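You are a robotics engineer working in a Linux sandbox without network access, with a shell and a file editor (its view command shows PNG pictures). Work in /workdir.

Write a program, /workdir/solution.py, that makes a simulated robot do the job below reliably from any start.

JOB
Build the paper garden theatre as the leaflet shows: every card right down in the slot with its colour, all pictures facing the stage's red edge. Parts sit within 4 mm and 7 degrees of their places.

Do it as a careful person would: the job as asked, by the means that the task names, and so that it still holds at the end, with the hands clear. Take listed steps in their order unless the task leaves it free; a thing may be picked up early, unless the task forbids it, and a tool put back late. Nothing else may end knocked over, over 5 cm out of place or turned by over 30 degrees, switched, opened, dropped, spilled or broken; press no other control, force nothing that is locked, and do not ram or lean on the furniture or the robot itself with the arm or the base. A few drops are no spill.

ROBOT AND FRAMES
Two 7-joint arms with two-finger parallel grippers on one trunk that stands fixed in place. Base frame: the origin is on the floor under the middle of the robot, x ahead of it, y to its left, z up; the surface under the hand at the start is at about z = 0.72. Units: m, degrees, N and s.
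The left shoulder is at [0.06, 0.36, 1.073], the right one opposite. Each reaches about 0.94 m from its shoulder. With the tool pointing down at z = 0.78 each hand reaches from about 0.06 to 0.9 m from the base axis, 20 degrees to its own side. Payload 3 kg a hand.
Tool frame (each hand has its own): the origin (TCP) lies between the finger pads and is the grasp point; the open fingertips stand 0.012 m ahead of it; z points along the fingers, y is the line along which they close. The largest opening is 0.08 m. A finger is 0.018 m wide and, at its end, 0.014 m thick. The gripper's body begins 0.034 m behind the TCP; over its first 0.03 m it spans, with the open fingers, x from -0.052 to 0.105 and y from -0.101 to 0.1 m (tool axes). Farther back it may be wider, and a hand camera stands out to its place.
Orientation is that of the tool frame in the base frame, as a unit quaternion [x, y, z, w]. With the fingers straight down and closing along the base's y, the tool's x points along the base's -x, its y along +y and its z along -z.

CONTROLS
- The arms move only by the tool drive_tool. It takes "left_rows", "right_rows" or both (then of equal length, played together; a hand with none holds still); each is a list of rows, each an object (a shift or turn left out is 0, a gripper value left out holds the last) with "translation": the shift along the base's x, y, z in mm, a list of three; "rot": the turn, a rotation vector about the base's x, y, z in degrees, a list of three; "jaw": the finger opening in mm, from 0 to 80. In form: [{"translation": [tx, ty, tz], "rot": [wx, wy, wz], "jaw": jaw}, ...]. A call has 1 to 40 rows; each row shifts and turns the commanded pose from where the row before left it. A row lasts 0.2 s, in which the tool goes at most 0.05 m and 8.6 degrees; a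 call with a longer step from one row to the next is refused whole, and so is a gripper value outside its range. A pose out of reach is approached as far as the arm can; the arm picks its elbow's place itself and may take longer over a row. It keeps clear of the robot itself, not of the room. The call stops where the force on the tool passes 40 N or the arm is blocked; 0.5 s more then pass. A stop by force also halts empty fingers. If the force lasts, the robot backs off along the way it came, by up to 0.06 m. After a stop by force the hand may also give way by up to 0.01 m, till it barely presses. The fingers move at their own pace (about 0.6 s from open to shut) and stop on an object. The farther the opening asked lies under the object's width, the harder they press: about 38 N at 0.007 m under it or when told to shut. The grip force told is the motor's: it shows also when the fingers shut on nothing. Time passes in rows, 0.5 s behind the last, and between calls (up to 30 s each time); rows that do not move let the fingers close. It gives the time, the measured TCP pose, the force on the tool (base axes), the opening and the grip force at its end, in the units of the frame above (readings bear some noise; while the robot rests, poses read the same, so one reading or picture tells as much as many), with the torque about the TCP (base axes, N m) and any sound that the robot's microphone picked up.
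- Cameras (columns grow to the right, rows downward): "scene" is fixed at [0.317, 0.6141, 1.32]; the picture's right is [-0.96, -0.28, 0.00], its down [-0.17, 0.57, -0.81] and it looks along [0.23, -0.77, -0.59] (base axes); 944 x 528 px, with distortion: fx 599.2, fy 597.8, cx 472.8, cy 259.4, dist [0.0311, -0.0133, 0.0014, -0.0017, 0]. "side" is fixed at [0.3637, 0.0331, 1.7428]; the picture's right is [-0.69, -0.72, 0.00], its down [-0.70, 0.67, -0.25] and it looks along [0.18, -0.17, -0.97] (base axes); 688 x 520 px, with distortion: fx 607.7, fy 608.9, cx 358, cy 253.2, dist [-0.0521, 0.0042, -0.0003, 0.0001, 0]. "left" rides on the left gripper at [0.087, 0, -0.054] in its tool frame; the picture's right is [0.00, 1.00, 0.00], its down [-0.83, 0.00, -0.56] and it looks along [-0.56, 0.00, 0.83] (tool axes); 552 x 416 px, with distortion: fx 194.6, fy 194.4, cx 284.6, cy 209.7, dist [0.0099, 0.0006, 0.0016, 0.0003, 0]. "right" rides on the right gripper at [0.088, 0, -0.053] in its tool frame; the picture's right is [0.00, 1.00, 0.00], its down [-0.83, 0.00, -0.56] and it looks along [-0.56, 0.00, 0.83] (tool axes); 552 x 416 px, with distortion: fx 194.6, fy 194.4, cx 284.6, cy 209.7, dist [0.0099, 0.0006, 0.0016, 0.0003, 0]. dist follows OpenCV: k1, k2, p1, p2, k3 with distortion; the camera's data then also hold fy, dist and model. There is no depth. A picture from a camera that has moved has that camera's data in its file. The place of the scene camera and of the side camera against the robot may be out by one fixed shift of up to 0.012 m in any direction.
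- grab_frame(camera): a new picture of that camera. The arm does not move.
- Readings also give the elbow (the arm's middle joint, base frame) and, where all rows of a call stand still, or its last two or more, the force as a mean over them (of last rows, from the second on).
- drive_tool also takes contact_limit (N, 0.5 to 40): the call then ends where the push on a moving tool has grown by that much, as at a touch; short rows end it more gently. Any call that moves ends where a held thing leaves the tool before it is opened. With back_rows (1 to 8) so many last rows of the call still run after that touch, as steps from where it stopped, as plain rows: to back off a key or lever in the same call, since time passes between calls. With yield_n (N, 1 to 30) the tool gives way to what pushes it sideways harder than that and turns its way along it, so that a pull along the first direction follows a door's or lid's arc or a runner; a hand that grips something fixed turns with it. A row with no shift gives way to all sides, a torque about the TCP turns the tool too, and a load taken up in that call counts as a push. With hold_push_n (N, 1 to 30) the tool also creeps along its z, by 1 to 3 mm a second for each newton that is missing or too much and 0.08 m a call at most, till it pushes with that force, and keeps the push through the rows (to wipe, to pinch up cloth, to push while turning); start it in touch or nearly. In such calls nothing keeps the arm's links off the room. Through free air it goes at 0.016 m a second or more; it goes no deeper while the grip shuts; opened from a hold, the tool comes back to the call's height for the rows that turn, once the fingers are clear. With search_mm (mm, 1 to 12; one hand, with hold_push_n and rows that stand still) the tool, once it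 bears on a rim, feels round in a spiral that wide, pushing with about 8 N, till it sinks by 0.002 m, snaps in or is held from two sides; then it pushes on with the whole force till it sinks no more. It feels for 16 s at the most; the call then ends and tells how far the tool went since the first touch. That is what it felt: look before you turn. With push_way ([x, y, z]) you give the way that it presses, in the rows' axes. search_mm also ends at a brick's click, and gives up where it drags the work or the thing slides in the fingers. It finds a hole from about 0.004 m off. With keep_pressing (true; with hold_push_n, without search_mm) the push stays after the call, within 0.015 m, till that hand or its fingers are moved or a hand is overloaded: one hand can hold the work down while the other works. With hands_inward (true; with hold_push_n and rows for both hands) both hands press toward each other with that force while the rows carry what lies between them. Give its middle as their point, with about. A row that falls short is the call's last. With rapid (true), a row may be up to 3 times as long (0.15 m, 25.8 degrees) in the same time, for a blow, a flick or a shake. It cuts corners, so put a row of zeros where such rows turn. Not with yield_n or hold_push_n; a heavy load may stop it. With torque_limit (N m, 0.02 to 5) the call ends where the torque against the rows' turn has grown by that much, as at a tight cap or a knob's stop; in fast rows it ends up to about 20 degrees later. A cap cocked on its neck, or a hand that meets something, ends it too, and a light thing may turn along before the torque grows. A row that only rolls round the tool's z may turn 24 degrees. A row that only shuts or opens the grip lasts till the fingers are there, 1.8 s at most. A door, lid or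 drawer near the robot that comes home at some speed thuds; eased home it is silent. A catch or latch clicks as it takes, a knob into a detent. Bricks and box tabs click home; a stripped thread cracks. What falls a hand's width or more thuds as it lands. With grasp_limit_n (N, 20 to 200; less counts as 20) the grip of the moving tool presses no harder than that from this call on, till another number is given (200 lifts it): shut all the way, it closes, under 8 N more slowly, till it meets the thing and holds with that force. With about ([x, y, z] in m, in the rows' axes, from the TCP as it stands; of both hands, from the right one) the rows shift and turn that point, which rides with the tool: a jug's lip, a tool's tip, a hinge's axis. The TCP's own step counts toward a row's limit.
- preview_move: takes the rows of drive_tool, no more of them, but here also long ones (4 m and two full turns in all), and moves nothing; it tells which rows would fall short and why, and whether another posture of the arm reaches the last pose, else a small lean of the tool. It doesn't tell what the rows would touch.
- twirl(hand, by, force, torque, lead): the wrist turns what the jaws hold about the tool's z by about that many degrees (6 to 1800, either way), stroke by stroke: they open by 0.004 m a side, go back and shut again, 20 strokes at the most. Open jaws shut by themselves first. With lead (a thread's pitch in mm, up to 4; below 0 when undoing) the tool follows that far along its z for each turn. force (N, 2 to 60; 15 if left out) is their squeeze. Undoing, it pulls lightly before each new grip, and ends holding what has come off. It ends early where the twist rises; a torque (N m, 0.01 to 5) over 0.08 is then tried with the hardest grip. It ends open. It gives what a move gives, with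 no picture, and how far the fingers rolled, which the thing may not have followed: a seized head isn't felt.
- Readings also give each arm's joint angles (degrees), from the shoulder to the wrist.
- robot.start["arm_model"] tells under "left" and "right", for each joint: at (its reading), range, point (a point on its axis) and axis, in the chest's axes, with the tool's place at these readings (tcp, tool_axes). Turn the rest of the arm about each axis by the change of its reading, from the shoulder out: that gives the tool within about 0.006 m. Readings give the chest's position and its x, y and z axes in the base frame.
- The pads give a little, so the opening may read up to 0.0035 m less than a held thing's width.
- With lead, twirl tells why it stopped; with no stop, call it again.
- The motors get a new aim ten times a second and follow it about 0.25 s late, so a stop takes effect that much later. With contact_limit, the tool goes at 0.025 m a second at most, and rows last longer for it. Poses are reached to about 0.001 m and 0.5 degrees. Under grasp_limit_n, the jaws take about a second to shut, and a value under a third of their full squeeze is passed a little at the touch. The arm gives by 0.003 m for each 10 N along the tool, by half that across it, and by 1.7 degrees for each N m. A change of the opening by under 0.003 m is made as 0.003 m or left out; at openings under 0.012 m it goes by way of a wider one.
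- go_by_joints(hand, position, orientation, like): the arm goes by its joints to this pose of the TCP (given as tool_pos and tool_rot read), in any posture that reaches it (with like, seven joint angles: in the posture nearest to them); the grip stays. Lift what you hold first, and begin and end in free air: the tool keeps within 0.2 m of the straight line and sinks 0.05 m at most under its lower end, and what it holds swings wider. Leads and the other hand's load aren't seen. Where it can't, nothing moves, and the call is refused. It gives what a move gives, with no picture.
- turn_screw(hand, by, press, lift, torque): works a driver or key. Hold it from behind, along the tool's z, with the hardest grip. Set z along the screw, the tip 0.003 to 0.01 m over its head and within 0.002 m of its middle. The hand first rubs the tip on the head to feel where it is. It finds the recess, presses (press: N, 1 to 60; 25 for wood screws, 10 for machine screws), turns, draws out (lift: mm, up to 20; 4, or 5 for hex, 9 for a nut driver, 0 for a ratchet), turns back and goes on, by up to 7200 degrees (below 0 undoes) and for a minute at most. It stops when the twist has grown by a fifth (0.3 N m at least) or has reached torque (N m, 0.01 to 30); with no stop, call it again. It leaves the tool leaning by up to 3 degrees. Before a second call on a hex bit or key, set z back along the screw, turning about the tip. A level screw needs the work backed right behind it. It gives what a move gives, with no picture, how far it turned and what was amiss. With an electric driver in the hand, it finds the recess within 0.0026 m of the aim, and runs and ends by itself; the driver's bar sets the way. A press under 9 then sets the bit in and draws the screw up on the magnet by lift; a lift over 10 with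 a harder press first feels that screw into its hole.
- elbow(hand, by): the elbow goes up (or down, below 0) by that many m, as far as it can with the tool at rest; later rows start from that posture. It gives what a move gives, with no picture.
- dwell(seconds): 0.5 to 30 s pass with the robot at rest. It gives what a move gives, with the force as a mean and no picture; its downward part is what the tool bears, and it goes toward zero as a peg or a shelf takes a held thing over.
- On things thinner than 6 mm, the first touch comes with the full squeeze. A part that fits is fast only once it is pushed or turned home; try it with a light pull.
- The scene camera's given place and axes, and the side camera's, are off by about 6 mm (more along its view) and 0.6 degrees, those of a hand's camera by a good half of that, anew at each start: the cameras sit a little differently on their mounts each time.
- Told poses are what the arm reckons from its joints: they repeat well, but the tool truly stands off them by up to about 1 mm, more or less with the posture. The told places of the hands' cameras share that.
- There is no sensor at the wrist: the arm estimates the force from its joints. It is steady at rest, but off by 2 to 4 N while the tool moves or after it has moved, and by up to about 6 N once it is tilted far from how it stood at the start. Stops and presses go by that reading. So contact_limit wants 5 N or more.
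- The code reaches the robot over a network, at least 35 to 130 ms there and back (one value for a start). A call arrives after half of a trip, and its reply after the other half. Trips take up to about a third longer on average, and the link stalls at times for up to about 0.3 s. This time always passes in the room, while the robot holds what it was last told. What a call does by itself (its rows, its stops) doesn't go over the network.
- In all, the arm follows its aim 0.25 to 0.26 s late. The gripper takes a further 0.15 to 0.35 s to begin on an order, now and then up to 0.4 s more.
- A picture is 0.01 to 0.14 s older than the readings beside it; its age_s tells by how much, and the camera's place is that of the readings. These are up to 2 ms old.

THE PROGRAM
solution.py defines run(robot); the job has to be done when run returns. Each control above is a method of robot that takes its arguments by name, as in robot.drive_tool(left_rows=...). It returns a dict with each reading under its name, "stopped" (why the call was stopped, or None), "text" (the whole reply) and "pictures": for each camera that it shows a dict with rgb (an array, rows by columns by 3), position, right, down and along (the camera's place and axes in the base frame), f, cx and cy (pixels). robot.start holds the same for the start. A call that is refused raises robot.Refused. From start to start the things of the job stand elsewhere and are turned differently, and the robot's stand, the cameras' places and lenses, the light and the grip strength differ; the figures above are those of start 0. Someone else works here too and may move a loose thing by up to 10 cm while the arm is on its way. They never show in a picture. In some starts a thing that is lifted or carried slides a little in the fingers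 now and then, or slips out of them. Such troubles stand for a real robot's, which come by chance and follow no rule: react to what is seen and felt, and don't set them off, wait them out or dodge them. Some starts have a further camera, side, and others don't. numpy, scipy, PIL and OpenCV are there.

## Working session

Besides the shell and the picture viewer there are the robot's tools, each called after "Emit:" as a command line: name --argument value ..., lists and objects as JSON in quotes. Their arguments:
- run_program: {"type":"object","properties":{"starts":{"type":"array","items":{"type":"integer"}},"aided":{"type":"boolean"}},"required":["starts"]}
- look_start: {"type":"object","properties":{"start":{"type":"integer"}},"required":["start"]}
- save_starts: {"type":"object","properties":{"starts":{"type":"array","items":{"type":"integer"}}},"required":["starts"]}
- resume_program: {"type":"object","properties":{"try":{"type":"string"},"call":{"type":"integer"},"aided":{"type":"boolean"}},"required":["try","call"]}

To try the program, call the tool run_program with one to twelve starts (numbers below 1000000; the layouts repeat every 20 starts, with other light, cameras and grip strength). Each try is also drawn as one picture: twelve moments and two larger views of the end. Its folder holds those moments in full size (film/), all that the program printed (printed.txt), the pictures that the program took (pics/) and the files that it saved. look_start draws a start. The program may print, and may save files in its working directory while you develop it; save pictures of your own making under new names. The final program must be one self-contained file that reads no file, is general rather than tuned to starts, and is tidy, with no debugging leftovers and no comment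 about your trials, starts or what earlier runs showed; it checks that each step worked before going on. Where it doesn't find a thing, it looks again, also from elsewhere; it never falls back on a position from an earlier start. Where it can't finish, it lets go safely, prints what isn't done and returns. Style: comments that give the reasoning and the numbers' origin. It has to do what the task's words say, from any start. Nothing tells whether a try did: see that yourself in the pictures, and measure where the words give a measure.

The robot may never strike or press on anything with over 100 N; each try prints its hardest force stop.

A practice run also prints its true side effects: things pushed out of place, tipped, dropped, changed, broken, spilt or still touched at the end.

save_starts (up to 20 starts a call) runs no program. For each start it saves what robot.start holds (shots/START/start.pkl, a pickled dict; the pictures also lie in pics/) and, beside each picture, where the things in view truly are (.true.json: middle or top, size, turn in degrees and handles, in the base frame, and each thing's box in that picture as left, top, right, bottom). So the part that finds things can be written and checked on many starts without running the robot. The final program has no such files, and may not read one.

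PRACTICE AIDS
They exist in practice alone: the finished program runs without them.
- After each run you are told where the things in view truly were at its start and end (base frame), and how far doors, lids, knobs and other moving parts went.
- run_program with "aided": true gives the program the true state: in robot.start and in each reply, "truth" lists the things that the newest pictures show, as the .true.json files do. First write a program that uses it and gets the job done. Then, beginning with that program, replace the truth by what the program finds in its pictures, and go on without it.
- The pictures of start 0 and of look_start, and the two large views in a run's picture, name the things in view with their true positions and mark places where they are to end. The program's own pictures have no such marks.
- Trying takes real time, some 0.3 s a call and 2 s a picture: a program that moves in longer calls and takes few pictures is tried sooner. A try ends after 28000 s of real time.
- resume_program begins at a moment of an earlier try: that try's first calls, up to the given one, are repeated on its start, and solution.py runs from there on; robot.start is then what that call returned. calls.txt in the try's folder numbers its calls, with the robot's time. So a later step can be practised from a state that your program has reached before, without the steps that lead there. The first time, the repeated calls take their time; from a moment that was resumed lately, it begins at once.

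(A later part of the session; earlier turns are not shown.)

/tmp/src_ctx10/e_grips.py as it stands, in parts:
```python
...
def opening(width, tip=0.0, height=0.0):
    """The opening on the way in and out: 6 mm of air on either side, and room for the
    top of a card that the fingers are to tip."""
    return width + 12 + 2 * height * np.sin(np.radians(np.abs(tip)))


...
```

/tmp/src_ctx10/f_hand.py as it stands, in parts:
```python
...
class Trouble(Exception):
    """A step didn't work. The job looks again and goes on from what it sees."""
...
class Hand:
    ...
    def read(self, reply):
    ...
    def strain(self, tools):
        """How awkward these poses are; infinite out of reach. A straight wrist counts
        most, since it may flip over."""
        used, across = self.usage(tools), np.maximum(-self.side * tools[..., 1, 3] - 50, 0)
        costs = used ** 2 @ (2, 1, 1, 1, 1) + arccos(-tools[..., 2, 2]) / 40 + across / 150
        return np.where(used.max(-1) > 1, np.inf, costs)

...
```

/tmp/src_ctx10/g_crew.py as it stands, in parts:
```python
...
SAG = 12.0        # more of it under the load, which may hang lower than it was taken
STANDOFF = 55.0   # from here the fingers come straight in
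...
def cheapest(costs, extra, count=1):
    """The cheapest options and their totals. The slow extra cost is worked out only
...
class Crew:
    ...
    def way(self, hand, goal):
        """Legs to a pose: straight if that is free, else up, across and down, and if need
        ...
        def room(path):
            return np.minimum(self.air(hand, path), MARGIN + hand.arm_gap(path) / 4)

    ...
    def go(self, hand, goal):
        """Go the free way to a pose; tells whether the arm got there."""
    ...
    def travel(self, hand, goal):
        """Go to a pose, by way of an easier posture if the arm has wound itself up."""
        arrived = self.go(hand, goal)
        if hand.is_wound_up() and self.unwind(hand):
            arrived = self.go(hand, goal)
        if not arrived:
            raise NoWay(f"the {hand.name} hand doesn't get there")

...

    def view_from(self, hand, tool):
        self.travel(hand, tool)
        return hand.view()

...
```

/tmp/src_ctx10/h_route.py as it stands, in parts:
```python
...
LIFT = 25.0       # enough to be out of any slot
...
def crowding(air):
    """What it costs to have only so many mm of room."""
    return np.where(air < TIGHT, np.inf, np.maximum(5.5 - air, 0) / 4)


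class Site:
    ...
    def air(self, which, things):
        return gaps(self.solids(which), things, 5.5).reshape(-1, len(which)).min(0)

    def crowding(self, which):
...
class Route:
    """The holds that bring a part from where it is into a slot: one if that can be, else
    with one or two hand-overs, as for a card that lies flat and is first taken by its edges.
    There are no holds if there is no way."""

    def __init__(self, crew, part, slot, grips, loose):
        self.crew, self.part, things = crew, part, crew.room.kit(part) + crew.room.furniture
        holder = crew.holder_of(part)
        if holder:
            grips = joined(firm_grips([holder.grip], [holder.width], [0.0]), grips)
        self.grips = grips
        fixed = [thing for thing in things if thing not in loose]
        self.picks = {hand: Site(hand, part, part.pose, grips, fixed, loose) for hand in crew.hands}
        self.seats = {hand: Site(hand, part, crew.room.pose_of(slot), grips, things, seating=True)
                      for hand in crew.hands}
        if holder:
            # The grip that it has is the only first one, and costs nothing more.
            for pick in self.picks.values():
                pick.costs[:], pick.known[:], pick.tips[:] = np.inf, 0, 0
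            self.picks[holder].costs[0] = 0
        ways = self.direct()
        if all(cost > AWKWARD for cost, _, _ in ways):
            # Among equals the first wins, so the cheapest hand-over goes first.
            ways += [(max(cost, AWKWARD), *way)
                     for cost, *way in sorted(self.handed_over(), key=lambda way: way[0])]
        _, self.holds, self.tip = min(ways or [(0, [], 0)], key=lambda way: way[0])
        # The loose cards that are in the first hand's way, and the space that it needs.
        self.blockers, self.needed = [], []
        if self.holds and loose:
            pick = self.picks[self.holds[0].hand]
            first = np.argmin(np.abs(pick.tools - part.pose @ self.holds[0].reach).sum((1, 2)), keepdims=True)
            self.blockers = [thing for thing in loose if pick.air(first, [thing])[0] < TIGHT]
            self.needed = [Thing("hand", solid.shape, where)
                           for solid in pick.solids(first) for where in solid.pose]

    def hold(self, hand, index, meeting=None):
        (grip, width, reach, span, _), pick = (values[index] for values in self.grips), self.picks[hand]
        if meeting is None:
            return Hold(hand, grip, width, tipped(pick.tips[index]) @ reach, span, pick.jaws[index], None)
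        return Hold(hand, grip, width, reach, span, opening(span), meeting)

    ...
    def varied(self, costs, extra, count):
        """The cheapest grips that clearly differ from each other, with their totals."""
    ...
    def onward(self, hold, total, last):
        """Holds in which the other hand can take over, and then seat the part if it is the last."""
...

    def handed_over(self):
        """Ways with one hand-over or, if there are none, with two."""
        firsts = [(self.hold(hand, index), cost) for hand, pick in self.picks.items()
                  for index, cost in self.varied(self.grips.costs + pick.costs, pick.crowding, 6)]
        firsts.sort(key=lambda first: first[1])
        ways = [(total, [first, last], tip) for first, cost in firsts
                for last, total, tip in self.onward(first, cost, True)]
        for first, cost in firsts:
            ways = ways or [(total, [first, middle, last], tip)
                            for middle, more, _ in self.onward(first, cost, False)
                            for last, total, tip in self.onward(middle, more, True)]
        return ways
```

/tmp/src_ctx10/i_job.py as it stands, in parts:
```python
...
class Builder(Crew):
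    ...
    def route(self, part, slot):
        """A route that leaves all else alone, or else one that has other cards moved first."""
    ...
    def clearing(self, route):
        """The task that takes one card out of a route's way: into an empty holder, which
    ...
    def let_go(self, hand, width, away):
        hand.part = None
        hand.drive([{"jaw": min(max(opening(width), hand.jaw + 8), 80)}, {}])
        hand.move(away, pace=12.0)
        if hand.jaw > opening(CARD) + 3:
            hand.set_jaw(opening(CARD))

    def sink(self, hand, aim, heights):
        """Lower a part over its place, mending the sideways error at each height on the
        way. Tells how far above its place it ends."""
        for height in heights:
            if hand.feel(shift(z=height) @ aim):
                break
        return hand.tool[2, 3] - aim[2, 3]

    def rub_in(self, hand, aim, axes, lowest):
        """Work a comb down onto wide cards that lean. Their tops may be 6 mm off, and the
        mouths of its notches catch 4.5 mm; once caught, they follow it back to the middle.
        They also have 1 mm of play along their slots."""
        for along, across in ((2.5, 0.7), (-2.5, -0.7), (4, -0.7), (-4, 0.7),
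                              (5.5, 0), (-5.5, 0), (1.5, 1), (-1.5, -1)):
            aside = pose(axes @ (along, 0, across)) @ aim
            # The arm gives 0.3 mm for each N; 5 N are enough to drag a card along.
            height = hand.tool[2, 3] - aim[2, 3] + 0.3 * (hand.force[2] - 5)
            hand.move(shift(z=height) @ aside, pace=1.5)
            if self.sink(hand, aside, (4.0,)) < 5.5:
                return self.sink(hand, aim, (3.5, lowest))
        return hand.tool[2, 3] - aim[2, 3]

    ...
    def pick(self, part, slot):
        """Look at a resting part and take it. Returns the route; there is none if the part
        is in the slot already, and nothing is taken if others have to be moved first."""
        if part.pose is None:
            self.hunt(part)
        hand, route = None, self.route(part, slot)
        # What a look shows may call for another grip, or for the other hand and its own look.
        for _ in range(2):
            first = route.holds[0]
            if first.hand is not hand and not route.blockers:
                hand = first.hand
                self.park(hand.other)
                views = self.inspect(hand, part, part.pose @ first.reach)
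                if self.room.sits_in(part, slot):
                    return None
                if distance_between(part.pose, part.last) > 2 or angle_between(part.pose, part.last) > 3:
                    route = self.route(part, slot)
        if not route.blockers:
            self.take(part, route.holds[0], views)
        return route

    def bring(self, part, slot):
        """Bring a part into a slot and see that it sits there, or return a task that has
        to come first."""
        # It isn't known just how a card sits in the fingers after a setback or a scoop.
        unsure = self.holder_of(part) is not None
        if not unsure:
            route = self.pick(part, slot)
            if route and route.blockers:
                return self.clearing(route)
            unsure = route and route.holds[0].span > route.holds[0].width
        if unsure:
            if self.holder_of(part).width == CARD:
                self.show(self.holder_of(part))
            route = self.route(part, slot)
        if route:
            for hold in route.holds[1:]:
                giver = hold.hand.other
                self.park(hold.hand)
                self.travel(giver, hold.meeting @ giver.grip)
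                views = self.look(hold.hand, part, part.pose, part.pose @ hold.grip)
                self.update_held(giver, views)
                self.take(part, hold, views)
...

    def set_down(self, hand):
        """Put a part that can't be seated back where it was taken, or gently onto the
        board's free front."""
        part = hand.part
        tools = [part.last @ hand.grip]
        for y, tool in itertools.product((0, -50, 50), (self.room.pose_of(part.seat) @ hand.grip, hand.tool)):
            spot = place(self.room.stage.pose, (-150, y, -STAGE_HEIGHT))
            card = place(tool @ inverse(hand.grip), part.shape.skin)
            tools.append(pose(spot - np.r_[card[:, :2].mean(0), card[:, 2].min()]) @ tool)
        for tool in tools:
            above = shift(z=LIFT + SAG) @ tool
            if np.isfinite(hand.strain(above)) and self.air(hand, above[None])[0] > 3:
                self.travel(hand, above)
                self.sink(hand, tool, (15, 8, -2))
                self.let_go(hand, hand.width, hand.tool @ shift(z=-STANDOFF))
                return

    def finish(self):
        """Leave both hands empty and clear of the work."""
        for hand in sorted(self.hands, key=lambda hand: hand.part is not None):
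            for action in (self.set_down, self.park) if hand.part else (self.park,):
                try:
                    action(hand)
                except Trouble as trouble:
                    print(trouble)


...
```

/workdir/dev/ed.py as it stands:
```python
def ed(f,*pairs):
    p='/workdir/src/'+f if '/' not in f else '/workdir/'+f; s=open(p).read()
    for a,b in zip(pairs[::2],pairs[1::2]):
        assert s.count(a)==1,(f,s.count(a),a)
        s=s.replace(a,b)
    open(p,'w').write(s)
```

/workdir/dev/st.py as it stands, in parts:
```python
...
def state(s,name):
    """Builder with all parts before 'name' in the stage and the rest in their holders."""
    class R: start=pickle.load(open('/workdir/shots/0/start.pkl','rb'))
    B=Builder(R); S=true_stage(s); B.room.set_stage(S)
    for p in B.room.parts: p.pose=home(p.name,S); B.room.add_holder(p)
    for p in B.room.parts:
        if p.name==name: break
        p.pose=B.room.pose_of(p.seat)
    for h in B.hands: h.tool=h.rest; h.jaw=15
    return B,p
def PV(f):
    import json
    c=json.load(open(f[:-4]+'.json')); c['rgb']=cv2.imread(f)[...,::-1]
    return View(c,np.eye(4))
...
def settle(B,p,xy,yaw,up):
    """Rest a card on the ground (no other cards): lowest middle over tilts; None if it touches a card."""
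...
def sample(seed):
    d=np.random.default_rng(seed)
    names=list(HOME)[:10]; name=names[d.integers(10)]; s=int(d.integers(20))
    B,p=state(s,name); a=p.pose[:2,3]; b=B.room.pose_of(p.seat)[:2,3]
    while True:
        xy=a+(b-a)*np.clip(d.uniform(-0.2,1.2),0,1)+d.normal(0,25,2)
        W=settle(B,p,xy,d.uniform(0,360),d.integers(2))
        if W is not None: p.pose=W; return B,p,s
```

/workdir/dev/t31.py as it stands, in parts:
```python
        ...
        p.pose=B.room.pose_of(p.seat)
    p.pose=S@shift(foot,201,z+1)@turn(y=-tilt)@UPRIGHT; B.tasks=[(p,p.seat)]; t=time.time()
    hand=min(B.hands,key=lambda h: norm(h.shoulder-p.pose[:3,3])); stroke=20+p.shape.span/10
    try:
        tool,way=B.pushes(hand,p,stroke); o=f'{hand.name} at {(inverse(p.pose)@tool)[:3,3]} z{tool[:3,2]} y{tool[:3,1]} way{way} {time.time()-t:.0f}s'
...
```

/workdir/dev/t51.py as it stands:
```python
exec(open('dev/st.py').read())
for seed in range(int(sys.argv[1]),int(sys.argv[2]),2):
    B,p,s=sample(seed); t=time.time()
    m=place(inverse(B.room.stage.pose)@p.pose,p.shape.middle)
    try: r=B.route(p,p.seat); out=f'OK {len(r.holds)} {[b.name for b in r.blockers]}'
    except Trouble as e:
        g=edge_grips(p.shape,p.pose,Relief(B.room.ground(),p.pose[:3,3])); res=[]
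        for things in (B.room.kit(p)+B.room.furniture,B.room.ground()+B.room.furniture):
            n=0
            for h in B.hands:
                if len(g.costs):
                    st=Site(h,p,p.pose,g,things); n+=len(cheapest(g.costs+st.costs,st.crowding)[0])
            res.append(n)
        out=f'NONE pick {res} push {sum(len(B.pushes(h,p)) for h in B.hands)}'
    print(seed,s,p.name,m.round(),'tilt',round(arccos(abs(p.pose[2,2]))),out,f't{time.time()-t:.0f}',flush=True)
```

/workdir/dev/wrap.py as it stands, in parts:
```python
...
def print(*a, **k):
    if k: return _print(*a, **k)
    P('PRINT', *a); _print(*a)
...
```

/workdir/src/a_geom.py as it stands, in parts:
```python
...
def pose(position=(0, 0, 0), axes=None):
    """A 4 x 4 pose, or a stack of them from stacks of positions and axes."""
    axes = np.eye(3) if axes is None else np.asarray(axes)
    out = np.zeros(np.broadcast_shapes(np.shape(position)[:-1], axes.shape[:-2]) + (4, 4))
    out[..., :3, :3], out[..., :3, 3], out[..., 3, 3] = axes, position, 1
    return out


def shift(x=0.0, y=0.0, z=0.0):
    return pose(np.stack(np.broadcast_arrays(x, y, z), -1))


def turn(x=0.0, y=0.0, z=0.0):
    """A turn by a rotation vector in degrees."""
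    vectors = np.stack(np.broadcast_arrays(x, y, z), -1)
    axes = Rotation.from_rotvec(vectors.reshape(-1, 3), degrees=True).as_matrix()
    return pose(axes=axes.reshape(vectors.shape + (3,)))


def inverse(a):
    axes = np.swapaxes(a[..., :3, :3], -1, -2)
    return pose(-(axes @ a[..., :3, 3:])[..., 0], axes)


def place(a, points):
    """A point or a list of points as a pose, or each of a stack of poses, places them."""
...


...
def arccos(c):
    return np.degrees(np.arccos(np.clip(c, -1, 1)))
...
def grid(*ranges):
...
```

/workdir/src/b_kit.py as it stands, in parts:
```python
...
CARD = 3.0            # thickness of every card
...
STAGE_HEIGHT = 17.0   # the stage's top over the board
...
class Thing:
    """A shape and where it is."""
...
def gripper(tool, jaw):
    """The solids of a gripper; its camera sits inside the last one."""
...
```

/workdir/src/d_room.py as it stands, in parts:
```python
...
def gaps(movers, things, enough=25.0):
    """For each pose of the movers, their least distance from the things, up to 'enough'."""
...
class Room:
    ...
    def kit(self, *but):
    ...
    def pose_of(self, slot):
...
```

```bash
cd /workdir; python3 - <<'E'
exec(open('dev/ed.py').read())
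ed('src/h_route.py','''    with one or two hand-overs, as for a card that lies flat and is first taken by its edges.
    There are no holds if there is no way."""
''','''    with one or two hand-overs, as for a card that lies flat and is first taken by its edges.
    Where it lies so cramped that the grips on it lead nowhere, the route ends at a stopover
    with more room. There are no holds if there is no way."""
''','''        _, self.holds, self.tip = min(ways or [(0, [], 0)], key=lambda way: way[0])
''','''        self.stopover = not ways and not holder
        if self.stopover:
            ways = [(cost, [first], 0) for first, cost in self.firsts() if first.width > CARD
                    and crew.open_ground(part, first.hand, first.grip, first.width) is not None]
        _, self.holds, self.tip = min(ways or [(0, [], 0)], key=lambda way: way[0])
''','''    def handed_over(self):
        """Ways with one hand-over or, if there are none, with two."""
        firsts = [(self.hold(hand, index), cost) for hand, pick in self.picks.items()
                  for index, cost in self.varied(self.grips.costs + pick.costs, pick.crowding, 6)]
        firsts.sort(key=lambda first: first[1])
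        ways''','''    def firsts(self):
        """Holds in which the part can be taken from where it is, cheapest first, with their costs."""
        firsts = [(self.hold(hand, index), cost) for hand, pick in self.picks.items()
                  for index, cost in self.varied(self.grips.costs + pick.costs, pick.crowding, 6)]
        return sorted(firsts, key=lambda first: first[1])

    def handed_over(self):
        """Ways with one hand-over or, if there are none, with two."""
        firsts = self.firsts()
        ways''')
ed('src/g_crew.py','''    def view_from(self, hand, tool):
''','''    def open_ground(self, part, hand, grip, width):
        """The tool's pose, if there is one, that lays a part on the board's free front at the
        slope that it has now. It is turned too, so that it never ends just as it lay."""
        middle, y, yaw = place(part.pose, part.shape.middle), *grid([0, -30, 30], np.arange(-160, 181, 20)).T
        solids = gripper(part.pose @ grip, opening(width)) + [part]
        lowest = min(place(solid.pose, solid.shape.skin)[:, 2].min() for solid in solids)
        spots = place(self.room.stage.pose, np.c_[0 * y - 150, y, 0 * y - STAGE_HEIGHT])
        moves = pose(spots) @ turn(z=yaw) @ shift(-middle[0], -middle[1], -lowest)
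        tools = moves @ part.pose @ grip
        costs = np.maximum(hand.strain(tools), hand.strain(shift(z=2 * LIFT) @ tools))

        def cramped(i):
            movers = [Thing(solid.name, solid.shape, moves[i] @ solid.pose) for solid in solids]
            return crowding(gaps(movers, self.room.kit(part)) - 3)

        best, _ = cheapest(costs + np.abs(y) / 50 + np.abs(np.abs(yaw) - 60) / 60, cramped)
        return tools[best[0]] if len(best) else None

    def view_from(self, hand, tool):
''')
ed('src/i_job.py','''                return self.clearing(route)
''','''                return self.clearing(route)
            if route and route.stopover:
                self.lay_down(route.holds[0].hand)
                self.attempt = None
                raise Trouble(f"the {part.name} had to be moved to where there is room for a better grip")
''','''    def set_down(self, hand):
        """Put a part that can't be seated back where it was taken, or gently onto the
        board's free front."""
        part = hand.part
        tools = [part.last @ hand.grip]
        for y, tool in itertools.product((0, -50, 50), (self.room.pose_of(part.seat) @ hand.grip, hand.tool)):
            spot = place(self.room.stage.pose, (-150, y, -STAGE_HEIGHT))
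            card = place(tool @ inverse(hand.grip), part.shape.skin)
            tools.append(pose(spot - np.r_[card[:, :2].mean(0), card[:, 2].min()]) @ tool)
        for tool in tools:
            above = shift(z=LIFT + SAG) @ tool
            if np.isfinite(hand.strain(above)) and self.air(hand, above[None])[0] > 3:
                self.travel(hand, above)
                self.sink(hand, tool, (15, 8, -2))
                self.let_go(hand, hand.width, hand.tool @ shift(z=-STANDOFF))
                return
''','''    def set_down(self, hand):
        """Put a part that can't be seated back where it was taken, or else onto the board's
        free front, standing on its foot if it is too long to lie there."""
        part = hand.part
        above = shift(z=LIFT + SAG) @ part.last @ hand.grip
        back = np.isfinite(hand.strain(above)) and self.air(hand, above[None])[0] > 3
        for where in (part.pose, self.room.pose_of(part.seat)):
            part.pose = where
            tool = part.last @ hand.grip if back else self.open_ground(part, hand, hand.grip, hand.width)
            if tool is not None:
                return self.lay_down(hand, tool)
''')
E
grep -n "last" src/i_job.py | cut -c1-140
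```

```text
74:        # The shut fingers meet the rim with their last 4 mm.
121:        part.last, part.pose = part.pose, self.measure(part, views, part.pose)
131:            part.last, part.pose = where, self.measure(part, views, where)
231:        # The joints' friction reads 2 to 4 N against the last move, so end going down, as
294:            """The tool's pose with the part right down, as the stage was last measured."""
342:                if distance_between(part.pose, part.last) > 2 or angle_between(part.pose, part.last) > 3:
423:        above = shift(z=LIFT + SAG) @ part.last @ hand.grip
427:            tool = part.last @ hand.grip if back else self.open_ground(part, hand, hand.grip, hand.width)
```

```bash
cd /workdir; python3 - <<'E'
exec(open('dev/ed.py').read())
ed('src/h_route.py','''        self.stopover = not ways and not holder
        if self.stopover:
            ways = [(cost, [first], 0) for first, cost in self.firsts() if first.width > CARD
                    and crew.open_ground(part, first.hand, first.grip, first.width) is not None]
        _, self.holds, self.tip = min(ways or [(0, [], 0)], key=lambda way: way[0])
''','''        if ways:
            (_, self.holds, self.tip), self.stopover = min(ways, key=lambda way: way[0]), None
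        else:
            self.holds, self.stopover = next(self.stopovers(), ([], None))
''','''                            for last, total, tip in self.onward(middle, more, True)]
        return ways
''','''                            for last, total, tip in self.onward(middle, more, True)]
        return ways

    def stopovers(self):
        """Holds by the edges that carry the part to open ground, with the tool's pose there."""
        for first, _ in self.firsts():
            if first.width > CARD:
                for tool in self.crew.open_ground(first.hand, self.part, self.part.pose, first.grip, first.width):
                    yield [first], tool
''')
ed('src/g_crew.py','''    def open_ground(self, part, hand, grip, width):
        """The tool's pose, if there is one, that lays a part on the board's free front at the
        slope that it has now. It is turned too, so that it never ends just as it lay."""
        middle, y, yaw = place(part.pose, part.shape.middle), *grid([0, -30, 30], np.arange(-160, 181, 20)).T
        solids = gripper(part.pose @ grip, opening(width)) + [part]
''','''    def open_ground(self, hand, part, where, grip, width):
        """The tool's best pose, if it has one, to put a part onto the board's free front at the
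        slope that it has at 'where'. It is turned too, so that it never ends just as it lay."""
        y, yaw = grid([0, -30, 30], np.arange(-160, 181, 20)).T
        solids = gripper(where @ grip, opening(width)) + [Thing("card", part.shape, where)]
''','''        moves = pose(spots) @ turn(z=yaw) @ shift(-middle[0], -middle[1], -lowest)
        tools = moves @ part.pose @ grip
''','''        moves = pose(spots) @ turn(z=yaw) @ shift(*-place(where, part.shape.middle)[:2], -lowest)
        tools = moves @ where @ grip
''','''        best, _ = cheapest(costs + np.abs(y) / 50 + np.abs(np.abs(yaw) - 60) / 60, cramped)
        return tools[best[0]] if len(best) else None
''','''        return list(tools[cheapest(costs + np.abs(y) / 50 + np.abs(np.abs(yaw) - 60) / 60, cramped)[0]])
''')
s=open('src/i_job.py').read()
a=s.index('    def set_down'); b=s.index('    def finish')
s=s[:a]+'''    def set_down(self, hand):
        """Put a part that can't be seated back where it was taken, or gently onto the
        board's free front."""
        part, back = hand.part, hand.part.last @ hand.grip
        above = shift(z=LIFT + SAG) @ back
        tools = [back] if np.isfinite(hand.strain(above)) and self.air(hand, above[None])[0] > 3 else []
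        for where in (self.room.pose_of(part.seat), part.pose):
            tools += self.open_ground(hand, part, where, hand.grip, hand.width)
        if tools:
            self.lay_down(hand, tools[0])

'''+s[b:]
open('src/i_job.py','w').write(s)
ed('src/i_job.py','''            if route and route.stopover:
                self.lay_down(route.holds[0].hand)
                self.attempt = None
                raise Trouble(f"the {part.name} had to be moved to where there is room for a better grip")
''','','''            route = self.route(part, slot)
        if route:
''','''            route = self.route(part, slot)
        if route and route.stopover is not None:
            self.lay_down(route.holds[0].hand, route.stopover)
            raise Trouble(f"the {part.name} had to be moved to where there is room for a better grip")
        if route:
''','''    def rub_in(self''','''    def lay_down(self, hand, tool):
        """Lower the held part onto the board and let go. It may topple, so it counts as lost."""
        part = hand.part
        self.travel(hand, shift(z=LIFT + SAG) @ tool)
        self.sink(hand, tool, (15, 8, -2))
        part.last, part.pose, part.slipped, hand.part = part.pose, None, None, None
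        self.let_go(hand, hand.width, hand.tool @ shift(z=-STANDOFF))

    def rub_in(self''')
ed('dev/t51.py',"out=f'OK {len(r.holds)} {[b.name for b in r.blockers]}'","out=f'OK {len(r.holds)} {[b.name for b in r.blockers]} w{r.holds[0].width:.0f} '+('STOP' if r.stopover is not None else '')")
E
sed -n 215,232p src/b_kit.py
cat > dev/t50.py <<'E'
exec(open('dev/st.py').read())
B,p=state(565,'lupin'); sh=p.shape
for yaw in (-82,-90):
    p.pose=shift(659,-223,727.5)@turn(z=yaw)@pose(-sh.middle)
    r=B.route(p,p.seat); print([(h.hand.name,round(h.width,1)) for h in r.holds],[b.name for b in r.blockers],r.stopover)
E
python3 dev/t50.py
export OMP_NUM_THREADS=1 OPENBLAS_NUM_THREADS=1; nohup python3 dev/t51.py 0 300 > /tmp/a0.txt 2>&1 & 
cd /workdir; export OMP_NUM_THREADS=1 OPENBLAS_NUM_THREADS=1; nohup python3 dev/t51.py 1 300 > /tmp/a1.txt 2>&1 & 
sleep 1; grep -n "" runs/031_start565/calls.txt | sed -n '300,360p' | cut -c1-110 | grep -v grab | tail -42
```

```text
# A place for a part in the stage's frame, and how far the part sinks into it.
Slot = namedtuple("Slot", "pose entry")


class Part(Thing):
    """A card of the kit. Its pose is None while it isn't known."""

    def __init__(self, name, kind, shape, seat):
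        super().__init__(name, shape)
        self.kind, self.seat = kind, seat
        self.holder = None    # the slot that it came from
        self.last = None      # where it was known to be before
        self.slipped = None   # where it last slipped out of a hand


def kit_parts():
    """The parts in the leaflet's order; each slot is the one with the part's colour."""
    cards = [
[('right', np.float64(63.8))] [] [[  -0.87   -0.5     0.    512.06]
 [  -0.5     0.87    0.   -118.54]
 [  -0.      0.     -1.    738.12]
 [   0.      0.      0.      1.  ]]
[('right', np.float64(62.8))] [] [[  -0.87   -0.5     0.    512.24]
 [  -0.5     0.87    0.   -119.  ]
 [  -0.      0.     -1.    738.12]
 [   0.      0.      0.      1.  ]]
301:301 528.8 s drive_tool
302:302 531.0 s drive_tool
303:303 534.2 s elbow
305:305 537.1 s drive_tool
307:307 539.0 s drive_tool
308:308 541.2 s drive_tool
310:310 562.9 s drive_tool
312:312 565.3 s drive_tool
314:314 592.7 s drive_tool
316:316 595.2 s drive_tool
318:318 604.8 s drive_tool
320:320 606.9 s drive_tool
322:322 632.2 s drive_tool
324:324 634.5 s drive_tool
326:326 643.7 s drive_tool
328:328 646.3 s drive_tool
330:330 671.4 s drive_tool
332:332 673.9 s drive_tool
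334:334 682.2 s drive_tool
336:336 684.7 s drive_tool
338:338 713.2 s drive_tool
340:340 714.4 s drive_tool
341:341 716.2 s drive_tool
342:342 717.4 s drive_tool
344:344 727.1 s drive_tool
346:346 729.6 s drive_tool
348:348 754.3 s drive_tool
350:350 756.8 s drive_tool
352:352 766.4 s drive_tool
354:354 769.0 s drive_tool
356:356 793.3 s drive_tool
358:358 794.6 s drive_tool
359:359 796.4 s drive_tool
360:360 798.0 s elbow
```

```bash
cd /workdir; cat dev/mk.sh; cat dev/wrap.py | cut -c1-200; cat dev/drop.py dev/salt.py | cut -c1-200
```

```text
#!/bin/bash
# mk.sh [extra dev files]: builds solution.py
cd /workdir; cat src/[0a-z]_*.py "$@" > solution.py; python3 -m py_compile solution.py; wc -l solution.py


# ===== development wrapper =====
import pickle, time, traceback
np.set_printoptions(precision=1, suppress=True, linewidth=220)
LOG = open('log.txt', 'w'); JLOG = open('joints.txt', 'w'); T0 = time.time(); G = {'n': 0, 'truth': [], 'clock': 0, 'calls': 0, 'pics': 0}
def P(*a): print(f"[{G['calls']} {G['clock']:.0f}s {time.time()-T0:.0f}r]", *a, file=LOG, flush=True)
_print = print
def print(*a, **k):
    if k: return _print(*a, **k)
    P('PRINT', *a); _print(*a)
class Spy:
    def __init__(s, r): s.r = r; s.start = r.start; s.Refused = r.Refused
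    def __getattr__(s, n):
        def call(**k):
            if n == 'drive_tool': inject(s, k)
            r = getattr(s.r, n)(**k); G['calls'] += 1; G['clock'] = r.get('clock', G['clock'])
            if r.get('truth'): G['truth'] = r['truth']
            if r.get('stopped') or r.get('sound'):
                h = 'left' if 'left_rows' in k else 'right'
                P('STOP', h, (r['stopped'] or '')[:95], r.get('sound'), np.array(r[h+'_tool_pos'])*1000, r[h+'_wrist_force'], r[h+'_grip_width'])
            if n in ('drive_tool', 'elbow'):
                for h in ('left', 'right'):
                    if h+'_rows' in k or k.get('hand') == h: _print(G['calls'], n[0], h[0], *np.round(1000*np.array(r[h+'_tool_pos'])), *r[h+'_tool_rot'], *r[h+'_joint angles'], *r[h+'_wrist_force'], 
            G['last'] = r; G.setdefault('joints', {}).update({h: r[h+'_joint angles'] for h in ('left', 'right') if h+'_joint angles' in r})
            return r
        return call
def inject(spy, k): pass
def truth_of(part, near):
    key = part.name.split()[-1].replace('sign', 'pedi')
    T = [t for t in G['truth'] if key in t['name']]
    if not T: return ''
    t = min(T, key=lambda t: norm(1000*np.array(t['centre'])-near))
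    return f"err {near-1000*np.array(t['centre'])} true yaw {t['yaw']} tilt {t['tilt']} z {t['foot_top_z']}"
def around(cls, name, after):
    f = getattr(cls, name)
    def g(self, *a, **k):
        out = f(self, *a, **k); after(self, out, *a, **k); return out
    setattr(cls, name, g)
def dump(self, tag, views, **more):
    G['n'] += 1
    pickle.dump(dict(views=[v.dev for v in views], poses=[v.pose for v in views], stage=self.room.stage.pose,
        parts={p.name: p.pose for p in self.room.parts}, homes={p.name: p.holder and tuple(p.holder) for p in self.room.parts}, holders=[(np.r_[f.shape.low, f.shape.high], f.pose) for f in self.room.f
    return G['n']
def a_view(self, v):
    p = dict(G['last']['pictures'][self.name]); G['pics'] += 1
    cv2.imwrite(f"p{G['pics']:03d}.png", p.pop('rgb')[..., ::-1])
    v.dev = dict(n=G['pics'], cam=p, hand=self.name, tool=self.tool, jaw=self.jaw, white=self.white, other=(self.other.tool, self.other.jaw))
around(Hand, 'view', a_view)
def a_measure(self, out, part, views, guess):
    w = guess if out is None else out
    e, c, vis = rate(part.shape, w[None], views); n = dump(self, 'measure', views, part=part.name, guess=guess, out=out)
    P('  measure', n, part.name, 'NONE' if out is None else six_of(inverse(guess) @ out), f'e{e[0]:.2f} c{c[0]:.2f} v{vis[0]:.2f}', [round(float(merit(part.shape, w[None], [v])[0]), 2) for v in views]
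around(Crew, 'measure', a_measure)
_register = Crew.register
def a_register(self, views, reach=36):
    s = self.room.stage; before = s.pose; ok = False
    try: ok = _register(self, views, reach); return ok
    finally:
        n = dump(self, 'register', views)
        P('  register', n, ok, np.round(six_of(s.pose), 2).tolist(), np.round(six_of(inverse(before) @ s.pose), 1).tolist(), f'e{rate(s.shape, s.pose[None], views)[0][0]:.2f}')
Crew.register = a_register
_spot = Room.spot_fallen
def a_spot(self, part, centre, views):
    poses, merits = _spot(self, part, centre, views)
    class Me: room = self
    n = dump(Me, 'spot', views, part=part.name, centre=centre, last=part.last, guess=poses[0])
    P('  spot', n, part.name, np.round(merits[:5], 2).tolist(), truth_of(part, place(poses[0], part.shape.middle)))
    return poses, merits
Room.spot_fallen = a_spot
around(Crew, 'find_stage', lambda self, out: P('stage', six_of(self.room.stage.pose)))
around(Crew, 'calibrate', lambda self, out, hand, views: P('calib', dump(self, 'calib', views), hand.name, len(views), np.round(six_of(inverse(views[0].told_mount) @ hand.mount), 2).tolist(), np.round
around(Crew, 'find_standing', lambda self, out, group, views: P('standing', dump(self, 'standing', views), len(views), [(p.name[:5], None if p.pose is None else (inverse(self.room.stage.pose) @ p.pose
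_route = Builder.route
def a_route(self, part, slot):
    t = time.process_time(); hand = self.holder_of(part)
    n = dump(self, 'route', [], part=part.name, slot=tuple(slot), held=hand and (hand.name, hand.grip, hand.width), tools=[h.tool for h in self.hands])
    try: r = _route(self, part, slot)
    except Trouble: P('noroute', n, part.name); raise
    P('route', part.name, ' > '.join(f"{h.hand.name}({h.grip[0,3]:.0f},{h.grip[1,3]:.0f}) z{h.grip[:3,2]} w{h.span:.0f} k{angle_between(h.grip, h.reach):.0f}" for h in r.holds), f'T{r.tip:.0f}', n, 'b
    return r
Builder.route = a_route
around(Builder, 'take', lambda self, out, part, hold, views: P('  took', part.name, f'jaw {hold.hand.jaw:.1f}', six_of(inverse(hold.grip) @ hold.hand.grip), G['last'][hold.hand.name+'_joint angles'], 
_lift = Builder.lift
def a_lift(self, hand, idle):
    try: _lift(self, hand, idle)
    finally: P('  lift', idle, hand.force)
Builder.lift = a_lift
around(Builder, 'sink', lambda self, out, hand, aim, heights: P('  sink', f'{out:.1f}', (hand.tool-aim)[:2, 3], G['last'][hand.name+'_wrist_force'], truth_of(hand.part, place(hand.part.pose, hand.part
around(Builder, 'bring', lambda self, out, part, slot: P('CLEAR' if out else 'HOME' if slot is part.seat else 'PARKED', part.name, out and out[0].name))
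_order = Hand.order
def a_order(self, control, **k):
    before = self.elbow
    out = _order(self, control, **k)
    if 'by' in k: P('  elbow', self.name, before, self.elbow, G['last'][self.name+'_joint angles'])
    return out
Hand.order = a_order
around(Crew, 'unwind', lambda self, out, hand: P('UNWIND', hand.name, out, hand.joints))
_travel = Crew.travel
def a_travel(self, hand, goal):
    start = hand.tool
    try: _travel(self, hand, goal)
    except Trouble as t:
        if 'slipped' not in str(t):
            P('  TRAVEL', t, six_of(start), six_of(goal), six_of(hand.tool), G['joints'].get(hand.name), hand.force, (G['last'].get('text') or '')[:300].replace('\n', ' '))
            dump(self, 'travel', [], hand=hand.name, start=start, goal=goal, tools=[h.tool for h in self.hands], jaws=[h.jaw for h in self.hands], held=hand.part and hand.part.name, grip=hand.grip, la
        raise
Crew.travel = a_travel
_run = run
def run(robot):
    try: _run(Spy(robot))
    except Exception:
        P(traceback.format_exc()); _print(traceback.format_exc()[-600:])
    import resource; P('END', resource.getrusage(0).ru_maxrss // 1024, 'MB', round(time.process_time()), 'cpu')

# ===== injected drops (development only) =====
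def inject(spy, k):
    B = G.get('B')
    if not B: return
    if 'dice' not in G: G['dice'] = np.random.default_rng(int(spy.start['pictures']['scene']['rgb'][::7, ::7].sum()) + SALT); G['plan'] = {}
    dice = G['dice']
    for h in B.hands:
        rows = k.get(h.name + '_rows')
        if not rows or not h.part or h.width > CARD or 'contact_limit' in k: continue
        run = np.cumsum([norm(np.array(r.get('translation', [0, 0, 0]))) for r in rows])
        if h.part.name not in G['plan']: G['plan'][h.part.name] = dice.uniform(30, 300) if dice.random() < DROP_P.get(h.part.name, DROP_P[h.part.kind]) else 1e9
        left = G['plan'][h.part.name]; G['plan'][h.part.name] -= run[-1]
        if left < run[-1]:
            i = max(int(np.searchsorted(run, left)) - 2, 0); G['plan'][h.part.name] = 1e9
            spy.r.drive_tool(**{h.name + '_rows': rows[:i] + [dict(rows[i], jaw=9)] + rows[i + 1:i + 4]}); G['calls'] += 1
            k[h.name + '_rows'] = [{'jaw': 0}]; P('INJECT', h.part.name)
            if h.part.name in AGAIN and dice.random() < 0.5: G['plan'][h.part.name] = dice.uniform(600, 1200)
_init = Builder.__init__
def a_init(self, robot): _init(self, robot); G['B'] = self
Builder.__init__ = a_init
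def dev_build(self):
    """Go on with the other parts where one has had its tries."""
    global TRIES
    TRIES = 7
    skip = {p for p in self.room.parts if p.kind in SKIP}; home = self.room.is_home
    while True:
        self.room.is_home = lambda part: part in skip or home(part)
        _build(self)
        self.room.is_home = home
        if not self.tasks: return
        part = self.tasks[0][0]; skip.add(part); P('GIVEUP', part.name)
        for hand in self.hands:
            if hand.part:
                with contextlib.suppress(Trouble): self.set_down(hand)
                if hand.part: return
        for p, _ in self.tasks: p.last = None
        self.tasks = []
_build = Builder.build
Builder.build = dev_build
SALT = 3; DROP_P = dict(figure=0.0, wide=0.0, comb=0.0, sign=0.0); AGAIN = (); SKIP = ('figure', 'comb', 'sign')
```

```bash
sleep 570; cat /tmp/a0.txt /tmp/a1.txt | wc -l; grep -h "NONE\|STOP\|Error" /tmp/a[01].txt
```

```text
115
4 18 toadstool [-74.  -7.   2.] tilt 0 OK 1 [] w48 STOP t9
8 6 toadstool [-114.   35.   -6.] tilt 26 OK 1 ['toadstool', 'green arch', 'purple arch'] w19 STOP t12
22 7 toadstool [-102. -139.  -16.] tilt 0 OK 1 [] w47 STOP t8
32 3 rose [-33. -92.  -3.] tilt 24 OK 1 [] w26 STOP t4
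34 0 bird [109.  -3. -16.] tilt 0 OK 1 [] w56 STOP t4
68 9 tulip [-135. -246.  -16.] tilt 0 OK 1 [] w61 STOP t5
70 7 watering can [ -56. -116.  -10.] tilt 25 OK 1 [] w45 STOP t11
82 19 toadstool [-49.  22.   2.] tilt 0 OK 1 [] w48 STOP t11
84 14 watering can [-140.  -23.  -16.] tilt 0 OK 1 [] w35 STOP t19
90 7 watering can [ -81. -109.  -11.] tilt 18 OK 1 ['watering can', 'toadstool'] w41 STOP t18
98 18 lupin [-100. -264.  -16.] tilt 0 NONE pick [0, 0] push 0 t6
100 16 toadstool [-56. -11.   2.] tilt 0 OK 1 [] w47 STOP t15
108 17 bird [  61. -107.  -16.] tilt 0 OK 1 ['bird', 'tree'] w55 STOP t12
17 16 toadstool [ -81. -167.  -16.] tilt 0 OK 1 [] w32 STOP t9
19 8 daisy [-44.  17.   2.] tilt 0 OK 1 [] w62 STOP t16
29 1 gate [ -23. -108.  -10.] tilt 16 NONE pick [0, 0] push 1 t15
33 8 rose [-44.  -8.   2.] tilt 0 OK 1 [] w61 STOP t11
65 0 tree [ 60. -97. -16.] tilt 0 OK 1 [] w63 STOP t7
71 5 gate [-23. -99.  -8.] tilt 25 NONE pick [0, 0] push 1 t26
77 15 bird [  64. -138.  -16.] tilt 0 OK 1 [] w20 STOP t4
87 11 watering can [-64. -39.   2.] tilt 0 OK 1 [] w30 STOP t13
89 11 rose [-30. -45.   2.] tilt 0 OK 1 [] w61 STOP t11
91 5 toadstool [-113.   31.   -6.] tilt 24 OK 1 [] w20 STOP t9
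97 13 tree [  13. -103.   -9.] tilt 18 NONE pick [0, 0] push 1 t8
105 12 butterfly [ 66. -25.   2.] tilt 0 OK 1 [] w64 STOP t8
```

```bash
sleep 570; cat /tmp/a0.txt /tmp/a1.txt | wc -l; grep -h "NONE\|STOP\|Error" /tmp/a[01].txt; grep -h "OK . \['" /tmp/a[01].txt | wc -l
```

```text
232
4 18 toadstool [-74.  -7.   2.] tilt 0 OK 1 [] w48 STOP t9
8 6 toadstool [-114.   35.   -6.] tilt 26 OK 1 ['toadstool', 'green arch', 'purple arch'] w19 STOP t12
22 7 toadstool [-102. -139.  -16.] tilt 0 OK 1 [] w47 STOP t8
32 3 rose [-33. -92.  -3.] tilt 24 OK 1 [] w26 STOP t4
34 0 bird [109.  -3. -16.] tilt 0 OK 1 [] w56 STOP t4
68 9 tulip [-135. -246.  -16.] tilt 0 OK 1 [] w61 STOP t5
70 7 watering can [ -56. -116.  -10.] tilt 25 OK 1 [] w45 STOP t11
82 19 toadstool [-49.  22.   2.] tilt 0 OK 1 [] w48 STOP t11
84 14 watering can [-140.  -23.  -16.] tilt 0 OK 1 [] w35 STOP t19
90 7 watering can [ -81. -109.  -11.] tilt 18 OK 1 ['watering can', 'toadstool'] w41 STOP t18
98 18 lupin [-100. -264.  -16.] tilt 0 NONE pick [0, 0] push 0 t6
100 16 toadstool [-56. -11.   2.] tilt 0 OK 1 [] w47 STOP t15
108 17 bird [  61. -107.  -16.] tilt 0 OK 1 ['bird', 'tree'] w55 STOP t12
128 13 toadstool [-46.  44.   2.] tilt 0 OK 1 ['toadstool', 'pink arch'] w48 STOP t24
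140 13 watering can [-106.  -83.   -9.] tilt 22 OK 1 [] w41 STOP t5
146 16 rose [-122. -138.   -9.] tilt 14 OK 1 [] w26 STOP t13
154 11 lupin [ -24. -113.  -10.] tilt 10 NONE pick [0, 0] push 1 t13
162 1 daisy [-121. -270.  -16.] tilt 0 OK 1 [] w28 STOP t10
166 14 gate [  34. -212.  -16.] tilt 0 OK 1 [] w45 STOP t24
170 15 toadstool [-95. 114. -13.] tilt 8 OK 1 ['toadstool', 'green arch', 'purple arch', 'pink arch'] w47 STOP t25
182 3 toadstool [-34. -81.   1.] tilt 10 OK 1 [] w47 STOP t5
216 18 gate [ 17. -97.  -6.] tilt 26 NONE pick [0, 0] push 1 t9
222 7 tulip [ -17. -113.  -10.] tilt 12 NONE pick [0, 0] push 1 t14
17 16 toadstool [ -81. -167.  -16.] tilt 0 OK 1 [] w32 STOP t9
19 8 daisy [-44.  17.   2.] tilt 0 OK 1 [] w62 STOP t16
29 1 gate [ -23. -108.  -10.] tilt 16 NONE pick [0, 0] push 1 t15
33 8 rose [-44.  -8.   2.] tilt 0 OK 1 [] w61 STOP t11
65 0 tree [ 60. -97. -16.] tilt 0 OK 1 [] w63 STOP t7
71 5 gate [-23. -99.  -8.] tilt 25 NONE pick [0, 0] push 1 t26
77 15 bird [  64. -138.  -16.] tilt 0 OK 1 [] w20 STOP t4
87 11 watering can [-64. -39.   2.] tilt 0 OK 1 [] w30 STOP t13
89 11 rose [-30. -45.   2.] tilt 0 OK 1 [] w61 STOP t11
91 5 toadstool [-113.   31.   -6.] tilt 24 OK 1 [] w20 STOP t9
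97 13 tree [  13. -103.   -9.] tilt 18 NONE pick [0, 0] push 1 t8
105 12 butterfly [ 66. -25.   2.] tilt 0 OK 1 [] w64 STOP t8
133 19 daisy [-106. -144.  -16.] tilt 0 OK 1 ['daisy', 'rose'] w62 STOP t12
139 8 tulip [ -89. -100.  -16.] tilt 0 OK 1 [] w61 STOP t8
149 1 lupin [ -46. -141.  -16.] tilt 0 OK 1 [] w63 STOP t5
151 9 toadstool [-100.  -50.   -1.] tilt 40 OK 1 [] w48 STOP t6
165 9 daisy [ -66. -107.  -11.] tilt 18 NONE pick [0, 0] push 0 t13
175 11 toadstool [-42. -52.   2.] tilt 0 OK 1 [] w47 STOP t17
177 9 watering can [-103. -278.  -15.] tilt 2 OK 1 [] w30 STOP t8
181 15 watering can [-110. -214.  -16.] tilt 0 OK 1 ['watering can', 'toadstool'] w41 STOP t15
201 19 butterfly [ -65. -268.   -6.] tilt 0 OK 1 [] w63 STOP t5
209 5 toadstool [-111.  -31.   -6.] tilt 26 NONE pick [0, 0] push 1 t12
217 17 toadstool [-108.   15.   -5.] tilt 28 OK 1 [] w32 STOP t6
219 13 tree [  26. -107.  -16.] tilt 0 OK 1 [] w63 STOP t4
221 9 lupin [ -86. -301.  -16.] tilt 0 OK 1 ['lupin', 'daisy'] w63 STOP t6
46
```

```bash
cd /workdir; pkill -f t51.py; python3 - <<'E'
exec(open('dev/ed.py').read())
ed('dev/st.py',"    return B,p\ndef PV","    B.tasks=[(p,p.seat)]\n    return B,p\ndef PV",
"        W=settle(B,p,xy,d.uniform(0,360),d.integers(2))","        p.how=(xy,d.uniform(0,360),d.integers(2)); W=settle(B,p,*p.how)")
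E
cat > dev/t55.py <<'E'
exec(open('dev/st.py').read())
for seed in map(int,sys.argv[1:]):
    B,p,s=sample(seed); xy,yaw,up=p.how; out=[]
    for k in range(6):
        m=place(inverse(B.room.stage.pose)@p.pose,p.shape.middle); out.append(f'{m.round()} t{arccos(abs(p.pose[2,2])):.0f}')
        try: r=B.route(p,p.seat); out.append(f'OK{len(r.holds)} {[b.name for b in r.blockers]} w{r.holds[0].width:.0f}'); break
        except Trouble: pass
        pushes=[q for h in B.hands for q in B.pushes(h,p)]
        if not pushes: out.append('STUCK'); break
        q=min(pushes,key=lambda q:q.cost); xy=xy+q.way[:2]*q.stroke
        W=settle(B,p,xy,yaw,up)
        if W is None: out.append('touch'); break
        p.pose=W
    print(seed,p.name,*out,flush=True)
E
export OMP_NUM_THREADS=1 OPENBLAS_NUM_THREADS=1; (timeout 560 python3 dev/t55.py 98 154 216 222 29 > /tmp/b0.txt & timeout 560 python3 dev/t55.py 71 97 165 209 > /tmp/b1.txt; wait); cat /tmp/b0.txt /tmp/b1.txt
```

```text
98 lupin [-100. -264.  -16.] t0 STUCK
154 lupin [ -24. -113.  -10.] t10 [  -6. -116.  -10.] t25 OK3 ['butterfly'] w3
216 gate [ 17. -97.  -6.] t26 [ -9. -97.  -6.] t26 [-35. -97.  -6.] t26 [ -9. -97.  -6.] t26 [-35. -97.  -6.] t26 [ -9. -97.  -6.] t26
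222 tulip [ -17. -113.  -10.] t12 [ -37. -116.  -10.] t16 OK3 [] w3
29 gate [ -23. -108.  -10.] t16 [ -46. -102.   -8.] t24 OK1 ['rose'] w49
71 gate [-23. -99.  -8.] t25 [ -48. -105.  -16.] t0 OK3 [] w46
97 tree [  13. -103.   -9.] t18 [ -14. -103.  -10.] t27 OK2 [] w3
165 daisy [ -66. -107.  -11.] t18 STUCK
209 toadstool [-111.  -31.   -6.] t26 [-109.   -5.   -5.] t28 [-107.   21.   -4.] t30 STUCK
```

```bash
cd /workdir; for d in runs/0[1-3]*; do if ! grep -q "DROP_P" $d/solution.py 2>/dev/null; then n=$(grep -c "slipped out" $d/printed.txt); echo "$(basename $d) $n $(grep -o 'the [a-z ]* slipped' $d/printed.txt | sed 's/the //;s/ slipped//' | tr '\n' ',') | $(tail -1 $d/printed.txt | cut -c1-40)"; fi; done | awk '{print}' | tail -60
```

```text
010_start0 1 bird, | Not done: bird, tree, butterfly, lupin, 
010_start1 0  | Not done: butterfly, lupin, tulip, daisy
011_start1 0  |     [('card butterfly', [0.751, -0.116, 
012_start1 0  | 8 [689.7, -299.0, 795.4] [-0.697, 0.718,
013_start1 0  | up [689.1, -298.0, 787.4] [-0.705, 0.71,
014_start1 0  | Not done: backdrop, green arch, yellow a
014_start14 0  | Not done: pink arch, right comb, left co
014_start17 1 left comb, | Not done: left comb, sign
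014_start2 0  | Not done: bird, tree, butterfly, lupin, 
014_start8 0  | Not done: bird, tree, butterfly, lupin, 
014_start9 0  | Not done: bird, tree, butterfly, lupin, 
015_start14 0  | [0, 40, 0] {'stopped': None, 'text': 'ev
018_start100 1 rose, | Not done: rose, gate, backdrop, green ar
018_start101 0  | 
018_start103 0  | Not done: backdrop, green arch, yellow a
018_start106 0  | The theatre is built.
018_start114 0  | The theatre is built.
018_start118 0  | Not done: bird, tree, butterfly, lupin, 
019_start100 2 daisy,daisy, | The theatre is built.
019_start101 0  | The theatre is built.
019_start103 0  | The theatre is built.
019_start107 0  | Not done: lupin, tulip, daisy, watering 
019_start109 0  | The theatre is built.
019_start118 0  | Not done: yellow arch, purple arch, pink
020_start107 0  | rest refused it found no way there; noth
021_start107 0  | [  0. -25.   0. 145.   0.  60.   0.] ref
022_start107 0  | None [  0. -25.   0. 145.   0.  60.   0.
023_start107 0  | The theatre is built.
023_start108 3 daisy,toadstool,toadstool, | Not done: daisy, watering can, toadstool
023_start112 0  | The theatre is built.
023_start113 0  | The theatre is built.
023_start116 1 toadstool, | The theatre is built.
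023_start118 2 gate,backdrop, | Not done: backdrop, green arch, yellow a
025_start142 0  | The theatre is built.
025_start146 2 watering can,yellow arch, | The theatre is built.
025_start148 0  | The theatre is built.
025_start151 0  | The theatre is built.
025_start153 0  | The theatre is built.
025_start154 1 daisy, | The theatre is built.
029_start306 0  | The theatre is built.
029_start313 0  | The theatre is built.
029_start318 0  | The theatre is built.
029_start322 1 sign, | The theatre is built.
029_start335 1 left comb, | The theatre is built.
029_start347 0  | Not done: lupin, tulip, daisy, watering 
030_start367 0  | The theatre is built.
030_start373 0  | The theatre is built.
030_start388 1 pink arch, | The theatre is built.
030_start394 0  | The theatre is built.
030_start401 0  | The theatre is built.
030_start416 0  | The theatre is built.
031_start500 0  | The theatre is built.
031_start523 0  | The theatre is built.
031_start544 0  | The theatre is built.
031_start565 1 lupin, | Not done: lupin, tulip, daisy, watering 
031_start589 0  | The theatre is built.
031_start611 0  | The theatre is built.
```

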